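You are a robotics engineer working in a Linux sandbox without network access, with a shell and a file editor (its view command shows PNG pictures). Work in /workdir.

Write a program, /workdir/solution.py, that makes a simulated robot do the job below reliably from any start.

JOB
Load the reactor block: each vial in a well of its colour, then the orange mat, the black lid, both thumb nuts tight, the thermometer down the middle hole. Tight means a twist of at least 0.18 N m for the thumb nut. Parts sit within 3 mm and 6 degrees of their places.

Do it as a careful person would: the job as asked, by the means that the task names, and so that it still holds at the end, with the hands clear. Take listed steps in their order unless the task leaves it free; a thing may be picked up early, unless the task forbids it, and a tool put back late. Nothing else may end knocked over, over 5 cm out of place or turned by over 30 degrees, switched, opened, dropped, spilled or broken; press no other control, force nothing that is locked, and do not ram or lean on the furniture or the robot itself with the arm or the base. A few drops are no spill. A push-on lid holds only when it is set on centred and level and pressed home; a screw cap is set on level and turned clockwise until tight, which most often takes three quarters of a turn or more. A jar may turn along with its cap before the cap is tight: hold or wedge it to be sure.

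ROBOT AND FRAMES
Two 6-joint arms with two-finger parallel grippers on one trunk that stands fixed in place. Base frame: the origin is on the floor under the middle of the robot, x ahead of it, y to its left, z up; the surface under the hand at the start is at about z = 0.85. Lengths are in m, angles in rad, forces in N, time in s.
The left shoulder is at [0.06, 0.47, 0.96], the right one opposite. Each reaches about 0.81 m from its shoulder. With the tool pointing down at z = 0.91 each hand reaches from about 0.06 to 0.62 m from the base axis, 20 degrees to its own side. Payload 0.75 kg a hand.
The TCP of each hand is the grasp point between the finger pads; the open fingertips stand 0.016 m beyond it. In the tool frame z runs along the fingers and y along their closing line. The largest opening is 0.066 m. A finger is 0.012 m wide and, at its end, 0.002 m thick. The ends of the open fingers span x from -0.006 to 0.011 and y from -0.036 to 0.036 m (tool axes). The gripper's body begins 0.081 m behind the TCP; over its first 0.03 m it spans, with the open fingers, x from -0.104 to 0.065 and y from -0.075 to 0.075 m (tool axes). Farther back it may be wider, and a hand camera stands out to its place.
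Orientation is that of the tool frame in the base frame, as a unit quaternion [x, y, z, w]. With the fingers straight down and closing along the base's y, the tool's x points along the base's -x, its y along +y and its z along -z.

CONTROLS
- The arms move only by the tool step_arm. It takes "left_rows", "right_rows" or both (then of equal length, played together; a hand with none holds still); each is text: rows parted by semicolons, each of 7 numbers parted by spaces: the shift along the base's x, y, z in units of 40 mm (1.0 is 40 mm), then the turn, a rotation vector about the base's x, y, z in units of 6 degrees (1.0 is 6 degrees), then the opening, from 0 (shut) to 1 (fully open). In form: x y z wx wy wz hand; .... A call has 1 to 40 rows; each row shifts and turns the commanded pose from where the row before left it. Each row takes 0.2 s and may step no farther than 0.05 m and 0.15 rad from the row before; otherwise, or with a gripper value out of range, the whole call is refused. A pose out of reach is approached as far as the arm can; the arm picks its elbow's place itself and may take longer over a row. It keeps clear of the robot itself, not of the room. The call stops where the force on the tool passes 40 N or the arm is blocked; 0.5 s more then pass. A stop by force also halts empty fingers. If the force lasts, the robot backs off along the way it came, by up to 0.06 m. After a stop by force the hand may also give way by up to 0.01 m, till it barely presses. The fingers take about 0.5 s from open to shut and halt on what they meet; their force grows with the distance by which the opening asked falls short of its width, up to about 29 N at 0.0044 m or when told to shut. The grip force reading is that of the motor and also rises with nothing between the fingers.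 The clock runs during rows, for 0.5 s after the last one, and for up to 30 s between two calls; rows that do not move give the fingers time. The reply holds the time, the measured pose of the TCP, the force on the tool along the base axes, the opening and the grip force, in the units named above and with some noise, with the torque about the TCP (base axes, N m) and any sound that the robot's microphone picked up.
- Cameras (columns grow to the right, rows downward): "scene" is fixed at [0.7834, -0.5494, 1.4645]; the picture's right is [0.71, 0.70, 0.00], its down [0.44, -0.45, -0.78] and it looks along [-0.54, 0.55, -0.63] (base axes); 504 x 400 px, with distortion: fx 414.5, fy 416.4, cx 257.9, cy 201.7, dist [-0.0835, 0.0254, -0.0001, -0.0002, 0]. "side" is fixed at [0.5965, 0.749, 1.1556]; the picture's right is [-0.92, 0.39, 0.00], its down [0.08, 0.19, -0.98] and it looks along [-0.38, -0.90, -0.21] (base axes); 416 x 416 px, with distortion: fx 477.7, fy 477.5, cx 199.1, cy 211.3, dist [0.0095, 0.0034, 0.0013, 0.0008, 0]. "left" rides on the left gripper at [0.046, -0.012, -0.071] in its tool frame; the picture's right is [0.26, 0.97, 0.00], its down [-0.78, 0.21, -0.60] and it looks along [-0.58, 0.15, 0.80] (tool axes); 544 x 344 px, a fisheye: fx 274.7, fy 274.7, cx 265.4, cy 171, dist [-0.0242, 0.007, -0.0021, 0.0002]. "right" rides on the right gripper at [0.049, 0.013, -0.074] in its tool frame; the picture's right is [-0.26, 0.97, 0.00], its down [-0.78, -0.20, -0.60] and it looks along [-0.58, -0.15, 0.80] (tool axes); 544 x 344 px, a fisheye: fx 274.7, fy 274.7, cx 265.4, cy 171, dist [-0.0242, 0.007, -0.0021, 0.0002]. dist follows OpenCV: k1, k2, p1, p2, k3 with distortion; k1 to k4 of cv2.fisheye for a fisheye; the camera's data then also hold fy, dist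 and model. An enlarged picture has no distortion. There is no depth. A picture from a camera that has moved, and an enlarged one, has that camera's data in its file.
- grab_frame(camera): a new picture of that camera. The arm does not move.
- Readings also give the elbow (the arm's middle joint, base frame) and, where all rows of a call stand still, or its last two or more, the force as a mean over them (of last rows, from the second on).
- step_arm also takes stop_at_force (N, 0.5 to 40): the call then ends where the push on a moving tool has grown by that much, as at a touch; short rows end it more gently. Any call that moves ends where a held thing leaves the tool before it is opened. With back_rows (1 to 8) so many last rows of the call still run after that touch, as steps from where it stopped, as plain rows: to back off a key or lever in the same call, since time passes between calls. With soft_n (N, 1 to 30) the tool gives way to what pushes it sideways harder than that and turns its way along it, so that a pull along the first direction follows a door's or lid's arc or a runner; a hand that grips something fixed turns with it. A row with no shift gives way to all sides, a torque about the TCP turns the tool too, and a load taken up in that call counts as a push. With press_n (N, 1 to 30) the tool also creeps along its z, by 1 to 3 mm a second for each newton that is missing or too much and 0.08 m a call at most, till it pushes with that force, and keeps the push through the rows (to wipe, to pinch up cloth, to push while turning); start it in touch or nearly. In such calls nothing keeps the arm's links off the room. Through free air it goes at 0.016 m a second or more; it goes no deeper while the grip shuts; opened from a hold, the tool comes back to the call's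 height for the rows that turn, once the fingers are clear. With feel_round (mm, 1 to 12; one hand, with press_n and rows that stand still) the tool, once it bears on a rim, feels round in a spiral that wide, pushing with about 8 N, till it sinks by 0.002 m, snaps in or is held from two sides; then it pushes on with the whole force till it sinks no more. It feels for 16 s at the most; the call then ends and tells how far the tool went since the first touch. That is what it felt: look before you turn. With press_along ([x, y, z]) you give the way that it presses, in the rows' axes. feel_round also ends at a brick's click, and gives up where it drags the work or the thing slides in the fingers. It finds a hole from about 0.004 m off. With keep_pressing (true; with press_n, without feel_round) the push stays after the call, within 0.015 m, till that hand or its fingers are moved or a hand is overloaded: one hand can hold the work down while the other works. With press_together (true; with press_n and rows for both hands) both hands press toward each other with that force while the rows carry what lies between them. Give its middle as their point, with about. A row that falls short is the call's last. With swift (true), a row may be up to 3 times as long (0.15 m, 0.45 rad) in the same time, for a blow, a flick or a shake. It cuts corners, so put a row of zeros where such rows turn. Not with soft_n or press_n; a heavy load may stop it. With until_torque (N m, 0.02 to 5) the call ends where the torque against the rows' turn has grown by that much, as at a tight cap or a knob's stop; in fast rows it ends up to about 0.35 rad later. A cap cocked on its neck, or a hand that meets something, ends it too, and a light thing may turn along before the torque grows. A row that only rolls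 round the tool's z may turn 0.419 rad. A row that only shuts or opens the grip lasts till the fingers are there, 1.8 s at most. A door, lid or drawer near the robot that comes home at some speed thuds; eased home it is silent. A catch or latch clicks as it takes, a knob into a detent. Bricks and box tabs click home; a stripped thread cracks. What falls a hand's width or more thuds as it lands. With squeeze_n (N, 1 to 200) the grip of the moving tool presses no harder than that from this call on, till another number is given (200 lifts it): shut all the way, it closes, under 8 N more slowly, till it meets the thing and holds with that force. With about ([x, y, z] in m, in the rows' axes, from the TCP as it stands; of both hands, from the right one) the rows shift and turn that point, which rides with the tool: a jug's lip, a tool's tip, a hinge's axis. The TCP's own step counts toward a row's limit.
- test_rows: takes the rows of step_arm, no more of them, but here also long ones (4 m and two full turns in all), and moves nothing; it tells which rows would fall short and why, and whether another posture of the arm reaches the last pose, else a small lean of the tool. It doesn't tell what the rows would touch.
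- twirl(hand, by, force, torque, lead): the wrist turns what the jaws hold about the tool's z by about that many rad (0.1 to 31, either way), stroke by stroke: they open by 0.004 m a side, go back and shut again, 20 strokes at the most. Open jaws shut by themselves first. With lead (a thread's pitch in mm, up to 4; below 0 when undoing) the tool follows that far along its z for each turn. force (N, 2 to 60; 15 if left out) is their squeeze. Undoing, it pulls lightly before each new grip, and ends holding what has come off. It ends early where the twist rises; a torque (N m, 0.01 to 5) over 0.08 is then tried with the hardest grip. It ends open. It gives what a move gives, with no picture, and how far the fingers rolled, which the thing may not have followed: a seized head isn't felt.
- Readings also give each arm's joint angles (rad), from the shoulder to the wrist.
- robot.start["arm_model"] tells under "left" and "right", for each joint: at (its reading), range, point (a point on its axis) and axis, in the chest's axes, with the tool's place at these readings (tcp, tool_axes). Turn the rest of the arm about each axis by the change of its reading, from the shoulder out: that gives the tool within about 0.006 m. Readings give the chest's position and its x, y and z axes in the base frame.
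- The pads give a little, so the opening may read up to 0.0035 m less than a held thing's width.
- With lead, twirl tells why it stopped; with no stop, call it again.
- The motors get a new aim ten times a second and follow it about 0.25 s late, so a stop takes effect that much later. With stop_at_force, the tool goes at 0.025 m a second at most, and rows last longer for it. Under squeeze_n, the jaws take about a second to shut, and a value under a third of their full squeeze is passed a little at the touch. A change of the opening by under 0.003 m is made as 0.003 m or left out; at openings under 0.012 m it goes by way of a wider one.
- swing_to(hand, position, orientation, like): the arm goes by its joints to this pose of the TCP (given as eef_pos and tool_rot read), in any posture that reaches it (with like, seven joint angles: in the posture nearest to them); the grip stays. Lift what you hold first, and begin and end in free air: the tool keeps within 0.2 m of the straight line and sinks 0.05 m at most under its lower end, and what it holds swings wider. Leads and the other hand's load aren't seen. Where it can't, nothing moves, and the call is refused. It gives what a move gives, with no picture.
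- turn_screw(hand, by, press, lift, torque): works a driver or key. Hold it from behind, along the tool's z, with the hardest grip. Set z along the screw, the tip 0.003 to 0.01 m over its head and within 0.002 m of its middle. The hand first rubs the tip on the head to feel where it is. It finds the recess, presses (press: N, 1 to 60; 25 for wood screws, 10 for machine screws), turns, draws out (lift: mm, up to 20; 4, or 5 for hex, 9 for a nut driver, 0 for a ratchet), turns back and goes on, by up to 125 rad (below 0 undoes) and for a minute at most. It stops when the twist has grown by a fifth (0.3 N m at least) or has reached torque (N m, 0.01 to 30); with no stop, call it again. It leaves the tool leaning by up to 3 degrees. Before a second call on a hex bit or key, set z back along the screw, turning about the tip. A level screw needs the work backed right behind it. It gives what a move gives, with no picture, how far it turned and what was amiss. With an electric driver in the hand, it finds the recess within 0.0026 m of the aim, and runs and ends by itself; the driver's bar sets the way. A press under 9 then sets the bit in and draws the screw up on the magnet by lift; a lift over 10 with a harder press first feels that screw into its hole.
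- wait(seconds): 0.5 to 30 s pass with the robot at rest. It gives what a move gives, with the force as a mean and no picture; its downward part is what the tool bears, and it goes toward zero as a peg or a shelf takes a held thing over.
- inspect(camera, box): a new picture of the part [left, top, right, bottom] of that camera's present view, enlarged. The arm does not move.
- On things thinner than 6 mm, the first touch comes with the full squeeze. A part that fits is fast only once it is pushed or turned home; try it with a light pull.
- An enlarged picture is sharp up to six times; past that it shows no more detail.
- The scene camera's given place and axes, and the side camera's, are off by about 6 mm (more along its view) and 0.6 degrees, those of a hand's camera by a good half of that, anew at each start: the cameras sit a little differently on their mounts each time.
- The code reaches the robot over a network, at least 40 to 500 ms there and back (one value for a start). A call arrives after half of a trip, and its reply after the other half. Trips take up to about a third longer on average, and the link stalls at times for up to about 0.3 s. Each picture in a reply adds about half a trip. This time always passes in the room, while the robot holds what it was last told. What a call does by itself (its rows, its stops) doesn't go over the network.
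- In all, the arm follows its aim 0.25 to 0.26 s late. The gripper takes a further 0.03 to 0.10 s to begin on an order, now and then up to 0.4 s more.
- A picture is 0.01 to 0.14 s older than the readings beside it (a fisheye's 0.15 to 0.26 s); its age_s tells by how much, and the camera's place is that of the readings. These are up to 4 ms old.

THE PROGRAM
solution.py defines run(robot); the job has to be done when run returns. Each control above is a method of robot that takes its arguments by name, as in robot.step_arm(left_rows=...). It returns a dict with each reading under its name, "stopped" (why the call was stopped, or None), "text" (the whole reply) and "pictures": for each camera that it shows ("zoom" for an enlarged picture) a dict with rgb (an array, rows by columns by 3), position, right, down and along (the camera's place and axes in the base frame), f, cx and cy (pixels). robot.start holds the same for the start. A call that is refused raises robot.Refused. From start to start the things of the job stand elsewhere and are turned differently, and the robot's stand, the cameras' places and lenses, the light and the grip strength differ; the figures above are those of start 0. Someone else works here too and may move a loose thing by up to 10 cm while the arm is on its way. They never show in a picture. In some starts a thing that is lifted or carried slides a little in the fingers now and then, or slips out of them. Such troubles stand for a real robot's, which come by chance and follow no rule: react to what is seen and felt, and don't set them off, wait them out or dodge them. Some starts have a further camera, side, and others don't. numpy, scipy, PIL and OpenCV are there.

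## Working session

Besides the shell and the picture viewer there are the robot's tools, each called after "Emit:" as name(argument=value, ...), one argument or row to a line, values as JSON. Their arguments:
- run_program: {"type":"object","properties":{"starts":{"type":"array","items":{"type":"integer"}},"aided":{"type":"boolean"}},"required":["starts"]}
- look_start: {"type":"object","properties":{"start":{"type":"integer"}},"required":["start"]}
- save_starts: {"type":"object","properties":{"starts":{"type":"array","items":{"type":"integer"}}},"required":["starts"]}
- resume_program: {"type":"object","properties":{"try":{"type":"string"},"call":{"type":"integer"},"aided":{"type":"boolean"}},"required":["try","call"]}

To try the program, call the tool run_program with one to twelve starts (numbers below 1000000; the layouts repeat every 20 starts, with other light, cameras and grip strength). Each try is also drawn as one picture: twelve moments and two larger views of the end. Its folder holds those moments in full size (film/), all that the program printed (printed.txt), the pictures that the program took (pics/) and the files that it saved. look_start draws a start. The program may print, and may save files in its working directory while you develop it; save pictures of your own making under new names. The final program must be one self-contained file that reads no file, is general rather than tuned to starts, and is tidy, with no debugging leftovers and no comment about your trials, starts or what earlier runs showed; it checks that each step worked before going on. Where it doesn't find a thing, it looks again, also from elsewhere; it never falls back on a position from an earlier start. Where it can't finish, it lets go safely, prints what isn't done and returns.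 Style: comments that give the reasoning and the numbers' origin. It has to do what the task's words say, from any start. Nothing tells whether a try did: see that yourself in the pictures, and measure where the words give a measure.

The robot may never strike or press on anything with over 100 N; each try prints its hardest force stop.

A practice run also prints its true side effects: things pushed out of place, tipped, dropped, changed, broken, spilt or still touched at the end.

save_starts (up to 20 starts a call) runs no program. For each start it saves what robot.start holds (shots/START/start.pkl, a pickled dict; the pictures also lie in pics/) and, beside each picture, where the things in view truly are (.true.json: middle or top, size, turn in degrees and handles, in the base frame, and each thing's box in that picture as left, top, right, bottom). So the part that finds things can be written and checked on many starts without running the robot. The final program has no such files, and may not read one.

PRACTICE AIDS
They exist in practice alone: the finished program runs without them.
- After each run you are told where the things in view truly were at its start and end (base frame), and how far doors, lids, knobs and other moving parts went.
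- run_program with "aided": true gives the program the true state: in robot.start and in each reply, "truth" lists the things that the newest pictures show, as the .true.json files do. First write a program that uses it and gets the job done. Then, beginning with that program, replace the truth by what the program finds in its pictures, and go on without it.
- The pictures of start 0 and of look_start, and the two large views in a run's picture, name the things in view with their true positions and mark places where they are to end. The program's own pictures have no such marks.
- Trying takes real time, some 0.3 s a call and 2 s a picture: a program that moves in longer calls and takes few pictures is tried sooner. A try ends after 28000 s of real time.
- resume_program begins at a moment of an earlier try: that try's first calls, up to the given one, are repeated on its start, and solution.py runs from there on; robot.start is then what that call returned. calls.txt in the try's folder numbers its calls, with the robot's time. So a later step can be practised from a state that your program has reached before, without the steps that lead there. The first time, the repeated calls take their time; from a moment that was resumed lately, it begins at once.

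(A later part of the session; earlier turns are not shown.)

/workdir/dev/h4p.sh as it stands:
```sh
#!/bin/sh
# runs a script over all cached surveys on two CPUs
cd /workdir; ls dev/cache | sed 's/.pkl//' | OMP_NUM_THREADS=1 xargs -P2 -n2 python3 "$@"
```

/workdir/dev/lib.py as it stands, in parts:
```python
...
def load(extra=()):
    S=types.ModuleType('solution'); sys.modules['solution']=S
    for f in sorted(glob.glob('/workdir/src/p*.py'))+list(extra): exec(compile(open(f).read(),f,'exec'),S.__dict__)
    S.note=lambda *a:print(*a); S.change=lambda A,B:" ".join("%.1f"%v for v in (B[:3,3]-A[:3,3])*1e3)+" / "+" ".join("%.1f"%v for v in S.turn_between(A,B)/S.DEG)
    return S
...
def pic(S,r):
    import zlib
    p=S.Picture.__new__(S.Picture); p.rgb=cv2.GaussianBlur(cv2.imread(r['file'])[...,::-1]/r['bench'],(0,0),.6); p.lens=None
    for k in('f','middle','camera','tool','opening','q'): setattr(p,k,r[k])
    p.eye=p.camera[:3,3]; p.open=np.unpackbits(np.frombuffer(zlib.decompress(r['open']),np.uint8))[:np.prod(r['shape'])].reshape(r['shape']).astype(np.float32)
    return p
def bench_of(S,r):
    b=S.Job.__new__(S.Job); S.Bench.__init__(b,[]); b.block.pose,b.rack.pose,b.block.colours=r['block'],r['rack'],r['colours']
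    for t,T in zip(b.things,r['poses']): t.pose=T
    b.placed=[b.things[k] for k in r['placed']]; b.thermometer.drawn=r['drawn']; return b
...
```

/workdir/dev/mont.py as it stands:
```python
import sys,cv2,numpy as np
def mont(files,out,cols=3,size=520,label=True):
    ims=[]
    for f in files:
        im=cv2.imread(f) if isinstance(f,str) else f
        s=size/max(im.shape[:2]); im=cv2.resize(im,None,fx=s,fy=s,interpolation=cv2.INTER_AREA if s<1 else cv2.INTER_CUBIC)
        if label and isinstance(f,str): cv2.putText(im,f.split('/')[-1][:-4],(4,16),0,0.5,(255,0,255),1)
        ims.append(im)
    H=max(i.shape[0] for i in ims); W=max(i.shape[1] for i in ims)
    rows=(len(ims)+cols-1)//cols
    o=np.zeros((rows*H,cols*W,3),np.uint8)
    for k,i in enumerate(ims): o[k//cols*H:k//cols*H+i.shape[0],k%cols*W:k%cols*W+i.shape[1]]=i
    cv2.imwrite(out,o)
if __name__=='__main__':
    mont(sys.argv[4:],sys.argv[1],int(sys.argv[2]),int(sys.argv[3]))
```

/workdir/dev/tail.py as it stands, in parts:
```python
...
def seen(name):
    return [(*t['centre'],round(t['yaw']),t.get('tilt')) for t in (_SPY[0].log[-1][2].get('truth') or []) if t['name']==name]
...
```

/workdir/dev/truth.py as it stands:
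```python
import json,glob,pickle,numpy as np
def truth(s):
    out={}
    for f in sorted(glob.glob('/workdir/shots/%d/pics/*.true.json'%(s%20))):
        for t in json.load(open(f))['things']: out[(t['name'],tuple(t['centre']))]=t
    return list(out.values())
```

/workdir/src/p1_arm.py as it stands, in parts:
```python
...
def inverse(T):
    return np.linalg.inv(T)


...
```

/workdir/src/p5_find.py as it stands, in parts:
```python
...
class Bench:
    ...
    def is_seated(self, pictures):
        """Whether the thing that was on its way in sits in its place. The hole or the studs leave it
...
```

```bash
cd /workdir; cat src/p4_things.py src/p6_plan.py
```

```text
# ---------------------------------------------------------------- the things
# All sizes were measured in enlarged pictures. A loose thing's origin is the middle of its
# underside, with z up as it is to sit on the block. A thing is lifted clear by its `rise` and let
# go its `drop` over its seat. If it sticks within its `slack` of there, it slides home once it is free.

COLOURS = ("red", "yellow", "green", "blue", "purple")
BLOCK_TOP, RACK_TOP, HOLE_FLOOR, BAR_TOP = 0.8843, 0.868, 0.854, 0.86
STUD_TOP = 0.933
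# Heights of the undersides on the block: each part lies on the one before it.
WELL_FLOOR, MAT_SEAT, LID_SEAT, NUT_SEAT = 0.858, 0.903, 0.908, 0.918
# How fits search: for small things from a pose that may be stale, for what may have been pushed, and for long things.
SEARCH = dict(span=7 * MM, reaches=(1.5 * MM, MM, 0.6 * MM))
WIDE_SEARCH = dict(span=11 * MM, reaches=(1.5 * MM, MM, 0.6 * MM))
LONG_SEARCH = dict(reaches=(6 * MM, 3 * MM, 1.5 * MM, 0.7 * MM))


def prism(T, half_length, half_width, top, radius=0.0):
    """An obstacle: a rounded rectangle about T's origin that stands up to the height `top`."""
    return [T[0, 3], T[1, 3], np.arctan2(T[1, 0], T[0, 0]), half_length, half_width, radius, top]


def gap(points, prisms):
    """How far each point is from the nearest prism. Heights are surer than places, and count double."""
    x, y, heading, half_length, half_width, radius, top = np.transpose(prisms)
    d = ((points[..., :2] @ [1, 1j])[..., None] - x - 1j * y) * np.exp(-1j * heading)
    a, b = abs(d.real) - half_length, abs(d.imag) - half_width
    aside = np.hypot(a.clip(0), b.clip(0)) + np.maximum(a, b).clip(None, 0) - radius
    return np.maximum(aside, 2 * (points[..., 2:] - top)).min(-1)


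def box_outline(eye, half_length, half_width, height, feature):
    """The silhouette of a box seen from above: its lower edges where the eye sees a side, else the upper."""
    edges = []
    for out, along, half, span in ((X, Y, half_length, half_width), (Y, X, half_width, half_length)):
        for sign in (-1, 1):
            middle = sign * half * out + (0 if sign * eye @ out > half else height) * Z
            edges.append(segment(middle - span * along, middle + span * along, sign * out, int(span / (3 * MM))))
    return np.vstack(edges), feature


class Block(Grid):
    pitch, height, lengthwise = 30 * MM, BLOCK_TOP, Y
    radius, inside, feature = 12.6 * MM, 9.4 * MM, staticmethod(vividness)  # the coloured rings
    faintest = 0.05  # they are thin, and pale in bright light
    studs = np.array([[-89 * MM, 0, 0], [89 * MM, 0, 0]])
    colours = None

    def outline(self, eye):
        if self.colours is None:
            return super().outline(eye)
        return [(circle(self.radius, 0, mark[:2]), tint(colour)) for mark, colour in zip(self.marks, self.colours)]

    def read_colours(self, pictures):
        """Notes the colour of each well's ring."""
        rings = carry(self.pose, [circle(11 * MM, 0, mark[:2])[:, :3] for mark in self.marks])
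        votes = sum(np.array([(tint(c)(p.sample(p.project(rings))) * p.shows(rings)).sum(1) for c in COLOURS]) for p in pictures)
        self.colours = [COLOURS[k] for k in votes.argmax(0)]

    def prisms(self):
        return [prism(self.pose, 104 * MM, 29 * MM, BLOCK_TOP),
                *(prism(self.pose @ pose(stud), 0, 0, STUD_TOP, 4 * MM) for stud in self.studs)]


def stud_outline(eye):
    """An M6 stud, about the middle of its chamfered tip."""
    far = circle(3 * MM, -MM)
    return [(np.vstack([flanks(eye, 3 * MM, NUT_SEAT - STUD_TOP, -MM, 7), far[far[:, 6:8] @ eye[:2] < 0], circle(2.1 * MM, count=16)]), None)]


def hole_outline(eye, top=0.0):
    """The middle hole of the mat or the lid: its chamfer and its bore."""
    return [(np.vstack([circle(3.65 * MM, top, count=16), circle(2.7 * MM, top - MM, count=16)]), None)]


class Rack(Grid):
    pitch, height, lengthwise = 42 * MM, RACK_TOP, X
    radius, inside, feature = 7.55 * MM, 0, staticmethod(darkness)  # the holes
    faintest = 0.14
    tube = np.array([84 * MM, 63 * MM, 0])  # holds the thermometer; two short pegs stand in line with it

    def prisms(self):
        return [prism(self.pose @ pose(21.5 * MM * Y), 104 * MM, 61.5 * MM, RACK_TOP),
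                prism(self.pose @ pose(self.tube), 0, 0, 0.925, 6 * MM),
                *(prism(self.pose @ pose(self.tube * [k, 1, 0]), 0, 0, RACK_TOP + 10 * MM, 3 * MM) for k in (-1, 0))]


class Round:
    """A thing made of cylinders (radius, from, to), pinched across its axis at `grip_height`."""
    spins = turns(Z, np.arange(0, 360, 15) * DEG)
    spin_doubt = 0.01 * DEG  # its turn about its axis neither shows nor matters
    search = SEARCH
    leads = np.zeros((1, 3))  # what has to meet a hole or a stud
    leans = np.arange(-170, 181, 10) * DEG  # of the hand against its axis
    drop = rough = 0
    pose = None

    def __init__(self):
        self.parts = np.array([np.vstack([circle(r, z, count=12)[:, :3] for z in ends]) for r, *ends in self.solids])
        self.hull = np.vstack(self.parts)
        self.width = 2 * max(r for r, _, _ in self.solids)
        self.length, self.opening = self.solids[-1][2], self.width + 11 * MM
        self.grasps = np.array([tool_pose(self.grip_height * Z, 0, lean) @ pose(-PAD) for lean in self.leans])
        # The camera sees the pads 28 degrees off the tool's axis. A thing seen end-on doesn't show how it tilts.
        self.awkward = 20 * (1 - abs(np.sin(self.leans + 28 * DEG)) / np.sin(28 * DEG)).clip(0)

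    def seated_outline(self, eye):
        return self.outline(eye)

    def doubt_at(self, T, aside=3 * MM, heading=4 * DEG):
        """How far off it may be where it rests, in its own axes. What it rests on fixes its height and tilt."""
        if abs(T[2, 2]) > 0.7:
            return np.array([aside, aside, 1.5 * MM, DEG, DEG, self.spin_doubt])
        return np.array([1.5 * MM, aside, aside, heading, 2 * DEG, self.spin_doubt])

    def lying_poses(self, spot, half_turns):
        """Poses on its side, 30 degrees apart, with its middle over a spot."""
        headings = np.arange(0, 180 * half_turns, 30) * DEG
        return [axis_pose(spot + self.width / 2 * Z, [np.cos(h), np.sin(h), 0]) @ pose(-self.middle) for h in headings]

    def right_way(self, T, pictures):
        return T

    def prisms(self):
        axis = self.pose[:3, 2]
        lying, out = norm(axis[:2]), []
        for r, low, high in self.solids:
            T = pose(carry(self.pose, (low + high) / 2 * Z), np.arctan2(axis[1], axis[0]) * Z)
            half = (high - low) / 2
            out.append(prism(T, half * lying, r * lying, T[2, 3] + half * abs(axis[2]) + r * lying, r * abs(axis[2])))
        return out


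def body(thing, above=0.0):
    """Points round the part of a thing that stands over this height."""
    return np.maximum(carry(thing.pose, thing.hull), [-9, -9, above])


def axis_pose(at, axis):
    """The pose of a round thing with its z along `axis` and its y level."""
    axis = unit(np.asarray(axis, float))
    heading = np.arctan2(axis[1], axis[0])
    return pose(at, heading * Z) @ pose(turn=np.arccos(axis[2]) * Y)


class Vial(Round):
    solids = [(7.5 * MM, 0, 45 * MM)]
    grip_height, rise, slack, squeeze = 37 * MM, 40 * MM, 15 * MM, 20
    label = (7.7 * MM, 13.5 * MM, 41.5 * MM)
    middle = 27.5 * MM * Z  # of the label

    def __init__(self, colour):
        super().__init__()
        self.colour, self.name = colour, colour + " vial"

    def outline(self, eye):
        r, low, high = self.label
        curves = flanks(eye, r, low + MM, high - MM), near_arc(eye, r, low, -1), near_arc(eye, r, high, 1)
        return [(np.vstack(curves), tint(self.colour))]

    def seated_outline(self, eye):
        """In a well, only the label's upper edge stands out from the ring of the same colour."""
        return [(near_arc(eye, self.label[0], self.label[2], 1, 60), tint(self.colour))]

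    def resting_poses(self, spot):
        return [pose(spot), *self.lying_poses(spot, 1)]

    def right_way(self, T, pictures):
        """A lying label looks the same from both ends. At the base, 13 mm of glinting glass stand beyond it."""
        if T[2, 2] > 0.5:
            return T
        glass, other = MM * np.mgrid[0:1, -5:5:21j, 0:9:37j].reshape(3, -1).T, T @ pose(2 * self.middle, np.pi * Y)
        glints = [sum(np.sum(p.sample(p.project(points), roughness(p.rgb)) * p.shows(points)) for p in pictures)
                  for points in (carry(T, glass), carry(other, glass))]
        note("glints", np.round(glints))  # DEV
        return T if glints[0] > glints[1] else other


class Nut(Round):
    name = "thumb nut"
    solids = [(7.7 * MM, 0, 5 * MM), (13.4 * MM, 5 * MM, 16 * MM)]
    grip_height, rise, slack, squeeze = 9 * MM, 30 * MM, 7 * MM, 30
    drop = -2 * MM  # it is pressed lightly onto the thread
    middle = 10 * MM * Z  # of the head
    rough = 0.25 * MM  # the knurls stray that far from a circle
    tightened = 0  # times

    def outline(self, eye):
        rim, collar, low, high = 13.05 * MM, 7.7 * MM, 4.8 * MM, 16 * MM
        steep = abs(unit(eye - 8 * MM * Z)[2])
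        curves = [(flanks(eye, rim, low, high, int(2 + 10 * (1 - steep**2))), None)]
        if eye[2] > high:
            curves += [(circle(rim, high, count=36), None), (near_arc(eye, rim, low, -1), None)]
        elif eye[2] < 0:
            curves += [(circle(rim, low, count=36), None), (near_arc(eye, rim, high, 1), None), (circle(collar), None)]
        else:
            curves += [(np.vstack([near_arc(eye, rim, low, -1), near_arc(eye, rim, high, 1), near_arc(eye, collar, 0, -1)]), None)]
        if steep > 0.4:
            curves.append((circle(3.3 * MM, high * (eye[2] > 0), count=16), None))
        return curves

    def resting_poses(self, spot):
        return [pose(spot), pose(spot + self.length * Z, np.pi * X), *self.lying_poses(spot, 2)]


class Thermometer(Round):
    name = "thermometer"
    stem = 55 * MM
    solids = [(2 * MM, 0, stem), (13.5 * MM, stem, 69 * MM)]
    grip_height, rise, slack, squeeze = 63 * MM, 64 * MM, 8 * MM, 30
    leans = np.arange(-60, 61, 5) * DEG  # it can't be set down on its way, so one arm has to reach far
    drop = 8 * MM  # a leaning hand would meet the lid
    drawn = False  # out of its tube, the stem shows

    def seated_outline(self, eye):
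        head = np.vstack([flanks(eye, 13.5 * MM, 57 * MM, 66 * MM, 6), near_arc(eye, 13.5 * MM, 55.5 * MM, -1)])
        return [(head, None), (circle(12.15 * MM, 69 * MM, count=36), lightness)]  # the dial's oval tells the tilt

    def outline(self, eye):
        hidden = 12 * MM * max(eye[2] - self.stem, 0) / max(norm(eye[:2]) - 13.5 * MM, MM)  # by the head
        if not self.drawn or hidden > 48 * MM:
            return self.seated_outline(eye)
        stem = np.vstack([flanks(eye, 2 * MM, 2 * MM, 53 * MM - hidden, 10), near_arc(eye, 2 * MM, 0, -1, 20)])
        return [*self.seated_outline(eye), (stem, None)]


class Plate:
    """The mat or the lid: a hole for each stud and one in the middle. It is pinched across its
    width, at or near the middle, with the tips `bite` over its underside."""
    spins = turns(Z, [0, np.pi])
    length, width, opening = 208 * MM, 58 * MM, FULL_OPENING
    rise, slack, drop, rough = 42 * MM, 5 * MM, 0, 0
    spin_doubt = 2 * DEG
    search, leads = LONG_SEARCH, Block.studs
    pose = None

    def __init__(self, name, seat, thickness, feature, bites, squeeze):
        self.name, self.seat, self.thickness, self.feature, self.squeeze = name, seat, thickness, feature, squeeze
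        self.hull = np.array(list(itertools.product(np.linspace(-104, 104, 17) * MM, (-29 * MM, 29 * MM), (0, thickness))))
        self.parts = self.hull[None]
        choices = list(itertools.product(bites, (0, 15, 30), (0, -2, 2), range(0, 51, 5)))
        self.grasps = np.array([tool_pose([-back * MM, aside * MM, bite + 2 * MM], 0, lean * DEG) @ pose(-PAD)
                                for bite, back, aside, lean in choices])
        self.awkward = np.array([(bite != bites[0]) + back / 20 + abs(aside) for bite, back, aside, _ in choices])

    def outline(self, eye):
        bores = np.vstack([circle(3.45 * MM, self.thickness - MM, lead[:2], 16) for lead in self.leads])
        return [box_outline(eye, 104 * MM, 29 * MM, self.thickness, self.feature), (bores, None), *hole_outline(eye, self.thickness)]

    seated_outline = outline

    def doubt_at(self, T):
        return np.array([3 * MM, 3 * MM, MM, 0.5 * DEG, 0.5 * DEG, self.spin_doubt])

    def prisms(self):
        return [prism(self.pose, 104 * MM, 29 * MM, carry(self.pose, self.hull)[:, 2].max())]


# ---------------------------------------------------------------- choosing grasps

def hand_costs(arm, thing, at, grasps, obstacles, clutter):
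    """For each grasp and spin of a thing that rests at pose `at`: what it costs this arm, and the
    tool's pose. Leaning costs, and so does nearness to obstacles and joint limits; 1 is a little awkward."""
    tools = at @ thing.spins @ grasps[:, None]
    lean, roll = np.arccos(np.clip(-tools[..., 2, 2], -1, 1)), abs(tools[..., 2, 1])
    room = np.minimum(arm.room(tools), arm.room(shifted(tools, thing.rise * Z)))
    cost = (lean / (25 * DEG)) ** 2 + 3 * (1 - room / 0.4).clip(0) ** 2 + (roll / 0.1) ** 2
    cost[(room < 0.01) | (lean > 68 * DEG) | (roll > 0.3)] = np.inf
    points = hand_points(thing.opening)
    near = [p for p in obstacles if gap(at[:3, 3] * [1, 1, 0], [p]) < 0.2]
    for index in map(tuple, np.argwhere(np.isfinite(cost))):
        hand = carry(tools[index], points)
        clear = gap(hand[hand[:, 2] < max(SAFE_HEIGHT, hand[:, 2].min() + MM)], near).min()
        cost[index] += np.interp(clear / MM, [-1.5, 1, 2, 3, 5, 10], [30, 9, 2.5, 1, 0.4, 0], left=np.inf)  # a graze, as a last resort
        cost[index] += 2 * (1 - gap(hand, clutter).min() / (8 * MM)).clip(0) ** 2
    return cost, tools


class Planner(Bench):
    """The ways to carry a thing across the bench."""

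    def costs(self, arm, thing, at, grasps):
        """The cost and the tool's pose for each grasp, at its best spin."""
        cost, tools = hand_costs(arm, thing, at, grasps, self.obstacles(thing), self.clutter())
        best = np.arange(len(tools)), cost.argmin(1)
        return cost[best] + 3 * arm.dazzled, tools[best]

    def rests(self, thing):
        """Poses in which a round thing can be set down for a new grip: on free patches of the
        bench or of the rack's top, upright. What isn't upright yet may also go on its side."""
        on_bench = np.mgrid[-130:131:10, -400:201:10, 0:1].reshape(3, -1).T * MM + (BENCH - RACK_TOP) * Z
        on_rack = MM * np.array([[x, y, 0] for x in (-63, -21, 21, 63) for y in (0, 45)])
        poses = []
        for spots in carry(self.rack.pose, on_rack), carry(self.rack.pose, on_bench):
            clear = gap(spots, [p for p in self.obstacles(thing) if p[-1] > spots[0, 2] + MM])
            while clear.max() > thing.width / 2 + 12 * MM:
                spot = spots[np.argmax(clear.clip(0, 0.04) - 0.01 * norm(spots - self.block.pose[:3, 3]))]
                poses.append(pose(spot))
                if thing.pose[2, 2] < 0.5 and spot[2] < BENCH + MM and clear.max() > 0.04 and len(poses) < 60:
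                    poses += thing.lying_poses(spot, 2)[::3]
                clear[norm(spots - spot) < 0.04] = 0
        return poses

    def route(self, thing, goals, care):
        """The first leg of the easiest way to any of the goals: an arm, its pose for the pick and
        where it takes the thing. `care` weighs how awkward the hand is at the goal."""
        places, tables = [thing.pose, *goals], []
        for more in ([], self.rests(thing) if isinstance(thing, (Vial, Nut)) else []):
            places += more
            tables += [[self.costs(arm, thing, at, thing.grasps) for arm in self.arms] for at in places[len(tables):]]
            cost = np.array([[c + thing.awkward / 2 for c, _ in table] for table in tables])
            cost[1:len(goals) + 1] *= care
            legs = cost[:, None] + cost + 4  # each grip is a risk of its own
            leg = legs.min((2, 3))
            leg[:, 0] = np.inf
            left = np.array([0 if 0 < k <= len(goals) else np.inf for k in range(len(places))])
            for _ in range(4):
                left = np.minimum(left, (leg + left).min(1))
            if left[0] < 9:  # no way by a second grip could be much better
                break
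        if np.isinf(left[0]):
            raise Trouble(f"no hand can take the {thing.name} there")
        to = np.argmin(leg[0] + left)
        a, grasp = np.unravel_index(legs[0, to].argmin(), cost.shape[1:])
        note("route", thing.name, self.arms[a].side, "to", "goal" if to <= len(goals) else places[to][:3, 3].round(3), "cost", round(left[0], 1), cost[0, a, grasp].round(1), cost[to, a, grasp].round(1), "lean", [round(np.degrees(np.arccos(min(1, -tables[k][a][1][grasp][2, 2])))) for k in (0, to)])  # DEV
        return self.arms[a], tables[0][a][1][grasp], places[to]

    def clear_view(self, arm, T, points, distances):
        """A tool pose a little aside of T from which the load hides the least of these points."""
        hand = np.vstack([hand_points(arm.opening), carry(arm.held, arm.load.hull)])
        views = [shifted(T, aside) for distance in distances for aside in circle(distance, count=12)[:, :3]]
        views = [view for view in views if arm.room(view) > 0 and gap(carry(view, hand), self.clutter()).min() > 0]
        return max(views, default=T, key=lambda view: arm.would_show(view, points).mean() + 0.1 * min(arm.room(view), 0.3) - norm((view - T)[:3, 3]))

    def stroke(self, nut):
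        """An arm and its grasps, 15 degrees apart, along the best clockwise stroke round a nut on its
        stud. Upright, that is a roll of the wrist alone; the hand leans only to reach far."""
        choices = []
        for arm, lean in itertools.product(self.arms, range(0, 41, 5)):
            grasp = tool_pose(nut.grip_height * Z, 0, lean * DEG) @ pose(-PAD * [lean > 0, 0, 1])
            cost = hand_costs(arm, nut, nut.pose, grasp[None], self.obstacles(nut), self.clutter())[0][0]
            cost = np.tile(cost[::-1], 2) - (lean / 25) ** 2
            for ok, run in itertools.groupby(range(len(cost)), lambda k: cost[k] < 2.5):
                run = list(run)[:len(nut.spins) - 1]
                if ok and len(run) > 2:
                    worth = (len(run) - 1) / (2 + (lean > 0) + (lean / 12) ** 2 + cost[run].mean())
                    choices.append((worth, arm, np.tile(nut.spins[::-1], (2, 1, 1))[run] @ grasp))
        if not choices:
            raise Trouble("no hand can turn the thumb nut")
        return max(choices, key=lambda choice: choice[0])[1:]
```

```bash
cd /workdir; cat dev/lib.py | head -60; cat > dev/m10.py <<'EOF'
from lib import *
S=load(); LOG=[]; S.note=lambda *a:LOG.append(a); S.checkpoint=lambda *a:None; S.seen=lambda n:''
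R=[r for f in sorted(glob.glob('dev/cache2/024*')) for r in pickle.load(open(f,'rb'))]
MM=.001; from collections import defaultdict
st=defaultdict(list); seen=set()
for r in R:
    if r['file'] in seen or r['who']!='is_seated': continue
    seen.add(r['file']); b=bench_of(S,r); p=pic(S,r); t=b.things[r['thing']]; tag=r['file'].split('/')[-3][-3:],r['call']
    seat=r['guess']; b.bound=t,S.inverse(b.block.pose)@seat; LOG.clear(); t.pose=seat.copy(); ok=b.is_seated([p]); st[t.name.split()[-1]].append([LOG[0][3],max(l[3] for l in LOG[1:]),float(LOG[0][4].split()[2])])
    if not ok: print(tag,t.name,ok,[(l[2],l[3],l[4].split()[2]) for l in LOG])
for k,v in st.items(): print(k,len(v),np.percentile(np.array(v,float),[0,5,50,95,100],axis=0).T.round(2).tolist())
EOF
OMP_NUM_THREADS=1 timeout 500 python3 dev/m10.py
```

```text
import sys,os,pickle,glob,types,time
sys.path[:0]=['/workdir','/workdir/dev']
import numpy as np,cv2
from mont import mont
from truth import truth
np.set_printoptions(precision=2,suppress=True,linewidth=200)
def load(extra=()):
    S=types.ModuleType('solution'); sys.modules['solution']=S
    for f in sorted(glob.glob('/workdir/src/p*.py'))+list(extra): exec(compile(open(f).read(),f,'exec'),S.__dict__)
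    S.note=lambda *a:print(*a); S.change=lambda A,B:" ".join("%.1f"%v for v in (B[:3,3]-A[:3,3])*1e3)+" / "+" ".join("%.1f"%v for v in S.turn_between(A,B)/S.DEG)
    return S
class Shot(dict):
    def __missing__(s,k):
        if k=='rgb' and os.path.exists(s['file']): return cv2.imread(s['file'])[...,::-1].copy()
        raise KeyError(k)
def log(run):
    d='/workdir/runs/'+run; L=pickle.load(open(d+'/log.pkl','rb'))
    F=sorted((f for f in glob.glob(d+'/pics/*.png') if '/000_' not in f),key=lambda f:int(os.path.basename(f).split('_')[0]))
    F=iter(F[max(0,len(F)-sum(len(r['pictures']) for n,k,r in L[1:])):])
    last={}
    for n,k,r in L:
        last.update({a:b for a,b in r.items() if a.startswith(('left_','right_'))}); r.update(last)
    for i,(n,k,r) in enumerate(L):
        for c,p in r['pictures'].items():
            f='%s/pics/000_%s.png'%(d,c) if i==0 else next(F,'')
            r['pictures'][c]=Shot(p,file=f)
    return L
def pictures(S,run,lo=0,hi=10**9,wide=False):
    L=log(run); rob=types.SimpleNamespace(start=L[0][2]); arms={h:S.Arm(rob,h) for h in('left','right')}; out=[]
    for i,(n,k,r) in enumerate(L):
        if 'left_eef_pos' in r:
            for a in arms.values(): a.reply=r
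        for c,p in r['pictures'].items():
            h=k.get('camera',c)
            if h in arms and lo<=i<=hi and not(wide and c=='zoom'): P=S.Picture(arms[h],p); P.i=i; out.append(P)
    return arms,out
def bgr(P): return np.ascontiguousarray(np.clip(P if isinstance(P,np.ndarray) else P.rgb,0,255).astype(np.uint8)[...,::-1])
def dots(im,uv,col=(255,0,255),s=1,r=1):
    for u in np.reshape(uv,(-1,2)):
        if np.all(np.abs(u)<5000): cv2.circle(im,tuple(int(v) for v in np.round(((u+.5)*s-.5)*8)),int(r*8),col,-1,cv2.LINE_AA,3)
    return im
def calibrated(S,run):
    arms,P=pictures(S,run); C=pickle.load(open('/workdir/runs/%s/cal.pkl'%run,'rb'))
    arms['right'].errors,arms['left'].errors=C['err']; P=[p for p in P if p.i>0]
    for p in P: p.locate()
    return arms,P,C
def to_cal(S,C):
    T={t['name']:np.array(t['centre']) for t in C['truth']}
    return S.level_pose(np.array([T['reactor block'],T['thermometer']-[.084,.063,0]]),np.array([C['G'][0][:2,3],C['G'][1][:2,3]]),0)
def commands(S,L,h):
    """per step_arm call of arm h: (index, commanded joint path, read joints, reply)"""
    a=S.Arm(types.SimpleNamespace(start=L[0][2]),h); T=S.tool_pose(L[0][2][h+'_eef_pos'],0); out=[]
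    for i,(n,k,r) in enumerate(L):
        if h+'_rows' in k:
            path=[]
            for row in k[h+'_rows'].split(';'):
                v=np.array(row.split(),float); p=T[:3,3]+v[:3]*.04; T=S.pose(turn=v[3:6]*6*S.DEG)@T; T[:3,3]=p; path.append(a.solve(T))
            a.reply=r; out.append((i,np.array(path),a.solve(a.read_pose()),r))
    return out
def restored(S,run,cp):
('404', 1213) thermometer False [(0, np.float64(0.25), '-0.7'), (6, np.float64(0.19), '7.3'), (12, np.float64(0.33), '13.9'), (18, np.float64(0.67), '19.9'), (24, np.float64(0.4), '24.4'), (30, np.float64(0.59), '31.6')]
('404', 1290) thermometer False [(0, np.float64(0.29), '-3.4'), (6, np.float64(0.36), '10.7'), (12, np.float64(0.52), '20.0'), (18, np.float64(0.41), '17.3'), (24, np.float64(0.24), '18.7'), (30, np.float64(0.16), '31.9')]
vial 100 [[0.78, 0.92, 1.0, 1.0, 1.0], [0.0, 0.87, 1.0, 1.0, 1.0], [-1.3, -0.7, 0.4, 1.1, 1.4]]
mat 10 [[0.76, 0.77, 0.81, 0.85, 0.86], [0.62, 0.64, 0.81, 0.82, 0.82], [-0.6, -0.55, -0.05, 0.36, 0.5]]
lid 10 [[0.74, 0.75, 0.78, 0.83, 0.84], [0.41, 0.43, 0.76, 0.82, 0.84], [-1.0, -0.86, -0.1, 0.6, 0.6]]
nut 20 [[0.63, 0.64, 0.7, 0.81, 0.81], [0.22, 0.26, 0.37, 0.73, 0.74], [-1.2, -1.1, -0.2, 0.82, 1.2]]
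thermometer 10 [[0.25, 0.27, 0.94, 0.98, 0.98], [0.31, 0.31, 0.38, 0.65, 0.67], [-3.4, -2.59, -0.55, 0.1, 0.1]]
```

```bash
cd /workdir; (timeout 550 dev/h4p.sh dev/h4.py > /tmp/h4.out 2>&1); grep -v '^    ' /tmp/h4.out | sort
```

```text
010_start20 [] 3.0 33
010_start24 [] 3.2 26
010_start25 [] 3.5 27
010_start26 [] 2.8 22
010_start33 [] 3.7 31
010_start34 [] 3.2 31
010_start37 [] 3.4 26
010_start38 [] 2.8 24
010_start39 [] 3.8 28
011_start57 ['BAD thumb nut [ 0.  1. -4.] tilt 0/180'] 3.5 24
018_start40 [] 2.6 28
018_start46 [] 3.9 28
018_start58 [] 3.9 26
018_start63 [] 3.1 21
024_start400 [] 4.2 24
024_start403 [] 3.2 18
024_start404 [] 4.4 24
024_start406 [] 3.0 28
024_start407 ['BAD green vial [ 144. -109.    5.] tilt 4/0'] 3.0 28
024_start408 [] 3.1 25
024_start410 [] 3.4 25
024_start411 [] 5.8 22
024_start414 [] 3.0 26
024_start415 [] 3.5 26
024_start417 ['BAD thumb nut [-89.  69.  24.] tilt 89/180'] 3.6 25
024_start418 ['MISSING green vial', 'BAD purple vial [ -63. -131.    2.] tilt 0/0', 'MISSING green vial'] 3.5 23
```

```bash
cd /workdir; grep -A1 -E '^(024_start407|024_start417|024_start418|011_start57)' /tmp/h4.out | cut -c1-1500
```

```text
011_start57 ['BAD thumb nut [ 0.  1. -4.] tilt 0/180'] 3.5 24
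    BLOCK 0.0 -0.0 0.1 / 0.0 0.0 0.0 | find block 0.99 0.0 -0.0 0.1 / 0.0 -0.0 0.0 | plate orange mat 0.97 1.7 -0.2 0.1 / 0.1 0.5 0.5 | plate black lid 0.94 0.6 -2.7 -1.4 / 0.4 -0.7 -0.6 | thermometer 0.85 2.3 -0.1 1.3 / 0.0 -2.1 -0.0 | red [(0.89, 1), (0.88, 1)] | yellow [(0.92, 1), (0.8, 1), (0.52, 0), (0.46, 0)] | green [(0.59, 1), (0.58, 1)] | blue [(0.8, 1), (0.77, 1), (0.65, 1)] | purple [(0.81, 1), (0.78, 1)] | thumb nut [(0.91, 1), (0.66, 1), (0.55, 0), (0.5, 0)] | nozoom | close thumb nut 0.9 1 [0.35 0.14 0.88] | nozoom | close thumb nut 0.64 1 [0.48 0.09 0.86]
--
024_start407 ['BAD green vial [ 144. -109.    5.] tilt 4/0'] 3.0 28
    BLOCK 0.1 0.0 -0.1 / 0.0 0.0 -0.0 | find block 0.97 0.1 0.0 -0.1 / -0.0 0.0 -0.0 | plate orange mat 0.95 2.0 -0.9 -0.6 / -0.0 0.7 1.3 | plate black lid 0.98 -0.8 -3.4 -0.6 / 0.5 0.2 -0.9 | thermometer 0.85 1.8 -0.2 0.9 / 0.0 -1.4 -0.0 | red [(0.82, 1), (0.81, 1)] | yellow [(0.92, 1), (0.91, 1), (0.48, 0), (0.43, 0)] | green [(0.67, 1), (0.65, 1), (0.47, 1)] | nozoom | close green 0.45 1 [0.34 0.21 0.88] | blue [(0.72, 1), (0.67, 1)] | purple [(0.88, 1), (0.84, 1), (0.41, 0)] | thumb nut [(0.89, 1), (0.86, 1), (0.62, 0), (0.53, 0)] | nozoom | close thumb nut 0.89 1 [0.37 0.15 0.88] | nozoom | close thumb nut 0.86 1 [0.43 0.19 0.86]
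--
024_start417 ['BAD thumb nut [-89.  69.  24.] tilt 89/180'] 3.6 25
    BLOCK -0.0 0.0 0.1 / 0.0 0.0 0.1 | find block 0.98 -0.0 0.0 0.1 / 0.0 -0.0 0.1 | plate orange mat 0.98 1.7 -0.2 0.1 / 0.2 0.3 0.5 | plate black lid 0.95 0.6 -2.7 -1.7 / 0.4 -0.3 -0.6 | thermometer 0.87 1.6 0.4 1.4 / 0.4 -1.6 -0.0 | red [(0.83, 1), (0.75, 1)] | yellow [(0.92, 1), (0.72, 1), (0.59, 0), (0.43, 1)] | green [(0.62, 1), (0.56, 1)] | blue [(0.83, 1), (0.77, 1), (0.67, 1)] | purple [(0.84, 1), (0.75, 1)] | thumb nut [(0.91, 1), (0.65, 1), (0.6, 1), (0.55, 0)] | nozoom | close thumb nut 0.91 1 [0.35 0.14 0.88] | nozoom | close thumb nut 0.5 0 [0.39 0.16 0.88]
024_start418 ['MISSING green vial', 'BAD purple vial [ -63. -131.    2.] tilt 0/0', 'MISSING green vial'] 3.5 23
    BLOCK 0.1 0.0 -0.1 / 0.0 0.0 -0.0 | find block 0.98 0.1 0.0 -0.1 / -0.0 -0.1 -0.0 | plate orange mat 0.97 2.1 0.6 -0.8 / 0.2 0.4 -0.7 | plate black lid 0.99 0.7 -5.5 -0.7 / 0.2 1.9 2.2 | thermometer 0.88 1.6 -0.4 1.3 / -0.1 -1.5 -0.0 | red [(0.88, 1), (0.83, 1), (0.35, 0)] | yellow [(0.91, 1), (0.84, 1), (0.43, 1), (0.42, 0)] | green [(0.42, 1), (0.37, 1)] | nozoom | close green 0.42 1 [0.38 0.22 0.88] | nozoom | close green 0.38 1 [0.43 0.22 0.88] | blue [(0.83, 1), (0.74, 1), (0.29, 0)] | purple [(0.54, 1), (0.46, 1)] | nozoom | close purple 0.54 1 [0.35 0.12 0.88] | nozoom | close purple 0.46 1 [0.42 0.25 0.88] | thumb nut [(0.87, 1), (0.84, 1), (0.57, 0), (0.54, -1)] | nozoom | close thumb nut 0.88 1 [0.36 0.01 0.86] | nozoom | close thumb nut 0.83 1 [0.56 0.01 0.86]
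```

```bash
cd /workdir; cut -c1-200 runs/024_start418/notes.txt | head -70; (seq 0 19 | OMP_NUM_THREADS=1 timeout 900 xargs -P2 -n5 python3 dev/dry.py > /tmp/dry.out 2>&1 &)
```

```text
73 103 cal [[8, 7], [5, 9]] [0.19 0.2  0.25] 0.1
73 103 find block 0.98 0.1 0.0 -0.1 / -0.0 -0.1 0.0
73 103 plate orange mat 0.97 2.1 0.6 -0.7 / 0.2 0.4 -0.8
73 103 plate black lid 0.99 0.7 -5.5 -0.7 / 0.2 1.9 2.2
73 103 thermometer 0.88 1.6 -0.4 1.3 / -0.1 -1.5 -0.0
73 103 fits red vial [(0.88, 1), (0.83, 1)]
73 103 fits yellow vial [(0.91, 1), (0.85, 1), (0.42, 0)]
73 103 fits green vial [(0.42, 1)]
80 140 close green vial 0.68 1 [0.378 0.216 0.879]
80 140 fits blue vial [(0.83, 1), (0.74, 1)]
80 140 fits purple vial [(0.54, 1), (0.46, 1)]
86 152 close purple vial 0.84 1 [0.351 0.119 0.879]
92 164 close purple vial 0.9 1 [0.415 0.251 0.88 ]
92 164 fits thumb nut [(0.87, 1), (0.84, 1), (0.47, 1), (0.45, 0)]
99 184 close thumb nut 0.85 1 [0.366 0.015 0.861]
106 194 close thumb nut 0.98 1 [0.565 0.011 0.861]
179 295 find block 0.99 -0.1 -0.0 0.2 / 0.0 0.0 0.0
179 295 plate orange mat 0.96 4.8 3.6 -0.5 / 0.1 0.6 -0.9
179 295 plate black lid 0.98 0.7 -5.5 -0.7 / 0.2 2.0 2.2
179 295 thermometer 0.91 1.6 -0.4 1.5 / -0.2 -1.6 0.0
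179 295 fits red vial [(0.86, 1), (0.83, 1), (0.43, 0)]
179 295 fits yellow vial [(0.92, 1), (0.87, 1), (0.49, 0), (0.41, 1)]
179 295 fits green vial []
179 295 fits blue vial [(0.75, 1), (0.69, 1)]
179 295 fits purple vial [(0.56, 1), (0.49, 1)]
187 325 close purple vial 0.88 1 [0.415 0.251 0.88 ]
187 325 fits thumb nut [(0.89, 1), (0.88, 1), (0.49, 1), (0.48, 0)]
194 349 close thumb nut 0.91 1 [0.366 0.015 0.861]
201 360 close thumb nut 0.98 1 [0.565 0.011 0.861]
269 453 find block 0.99 0.1 0.0 0.0 / 0.1 -0.0 0.0
269 453 plate orange mat 0.96 4.9 3.6 -0.6 / 0.2 0.7 -0.9
269 453 plate black lid 0.99 0.7 -5.5 -0.3 / 0.2 2.3 2.2
269 453 thermometer 0.9 2.0 -0.3 1.4 / -0.0 -1.8 -0.0
269 453 fits red vial [(0.93, 1), (0.84, 1), (0.42, 0)]
269 453 fits yellow vial [(0.93, 1), (0.89, 1), (0.44, 0), (0.44, 0)]
269 453 fits green vial []
269 453 fits blue vial [(0.75, 1), (0.72, 1)]
269 453 fits purple vial [(0.53, 1), (0.42, 1)]
277 494 close purple vial 0.67 1 [0.415 0.252 0.879]
284 506 close purple vial 0.9 1 [0.351 0.119 0.88 ]
284 506 fits thumb nut [(0.89, 1), (0.88, 1), (0.5, 1), (0.49, 0)]
292 535 close thumb nut 0.98 1 [0.565 0.011 0.861]
299 547 close thumb nut 0.83 1 [0.366 0.015 0.861]
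299 547 route red vial right to goal cost 6.6 0.7 1.9 lean [21, 20]
305 562 check red vial 1.0 -0.4 0.5 -0.4 / 0.2 0.9 0.0
306 564   aim 0 [[0.0, 1.4], [0.1, 1.5]] 14.4 q3 1.18
307 566   aim 1 [[-0.4, 0.2], [-0.4, 0.3]] 15.7 q3 1.18
309 569 grip red vial 0.0133 18.2 1.4 0.5 -0.9 / 0.2 -0.1 -0.1
313 573 load red vial 1.0 -0.2 -0.5 -0.2 / -0.1 -0.0 0.1 pad [ 1.   0.9 35.8] 1.0
319 581 load red vial 1.0 -0.1 -0.0 0.3 / -0.0 0.0 0.0 pad [ 0.8  0.8 36.1] 1.0
321 582 block 0.94 0.2 0.3 0.6 / 0.1 -0.1 0.0
322 584   aim 0 [[-0.4, 0.4]] 7.5 q3 1.2
323 586   aim 1 [[-0.4, -0.8]] 6.9 q3 1.2
324 588   aim 2 [[0.4, 0.1]] 7.8 q3 1.2
326 592   nudge 2.5 0.6
326 592 rim 0 0.6 -0.5 -0.3 0.6 / -0.4 0.3 -0.2
327 594   slide 10 -2.4 -0.1 -0.3 -2.4 / -0.2 0.5 -0.2
328 595   slide 0 -0.1 -0.4 -0.3 -0.1 / 0.1 -0.0 0.0
335 604 confirm red vial 0 1.0 -0.2 0.0 0.5 / 0.0 -0.0 -0.0
335 604 CHECKPOINT p1
335 604 route blue vial right to goal cost 7.3 1.4 1.9 lean [20, 20]
340 611 check blue vial 1.0 -1.4 1.5 0.9 / 1.5 1.3 0.0
341 613   aim 0 [[-0.5, -1.2], [-0.5, -1.3]] 17.9 q3 0.97
342 615   aim 1 [[-1.0, -0.5], [-0.9, -0.3]] 18.1 q3 0.97
344 619 grip blue vial 0.0133 19.4 0.6 -0.6 1.6 / -0.1 -0.3 -0.3
347 622 load blue vial 1.0 -0.4 -1.1 0.3 / 0.6 0.2 -0.2 pad [-0.2 -0.8 38.7] 1.0
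354 632 load blue vial 1.0 0.0 -0.1 0.8 / -0.2 0.6 0.1 pad [-0.7 -1.2 39.4] 1.0
356 633 block 0.96 -0.1 0.1 -0.0 / 0.1 -0.1 0.1
357 635   aim 0 [[0.6, 0.2]] 6.7 q3 1.29
358 637   aim 1 [[-2.4, -1.2]] 6.3 q3 1.29
```

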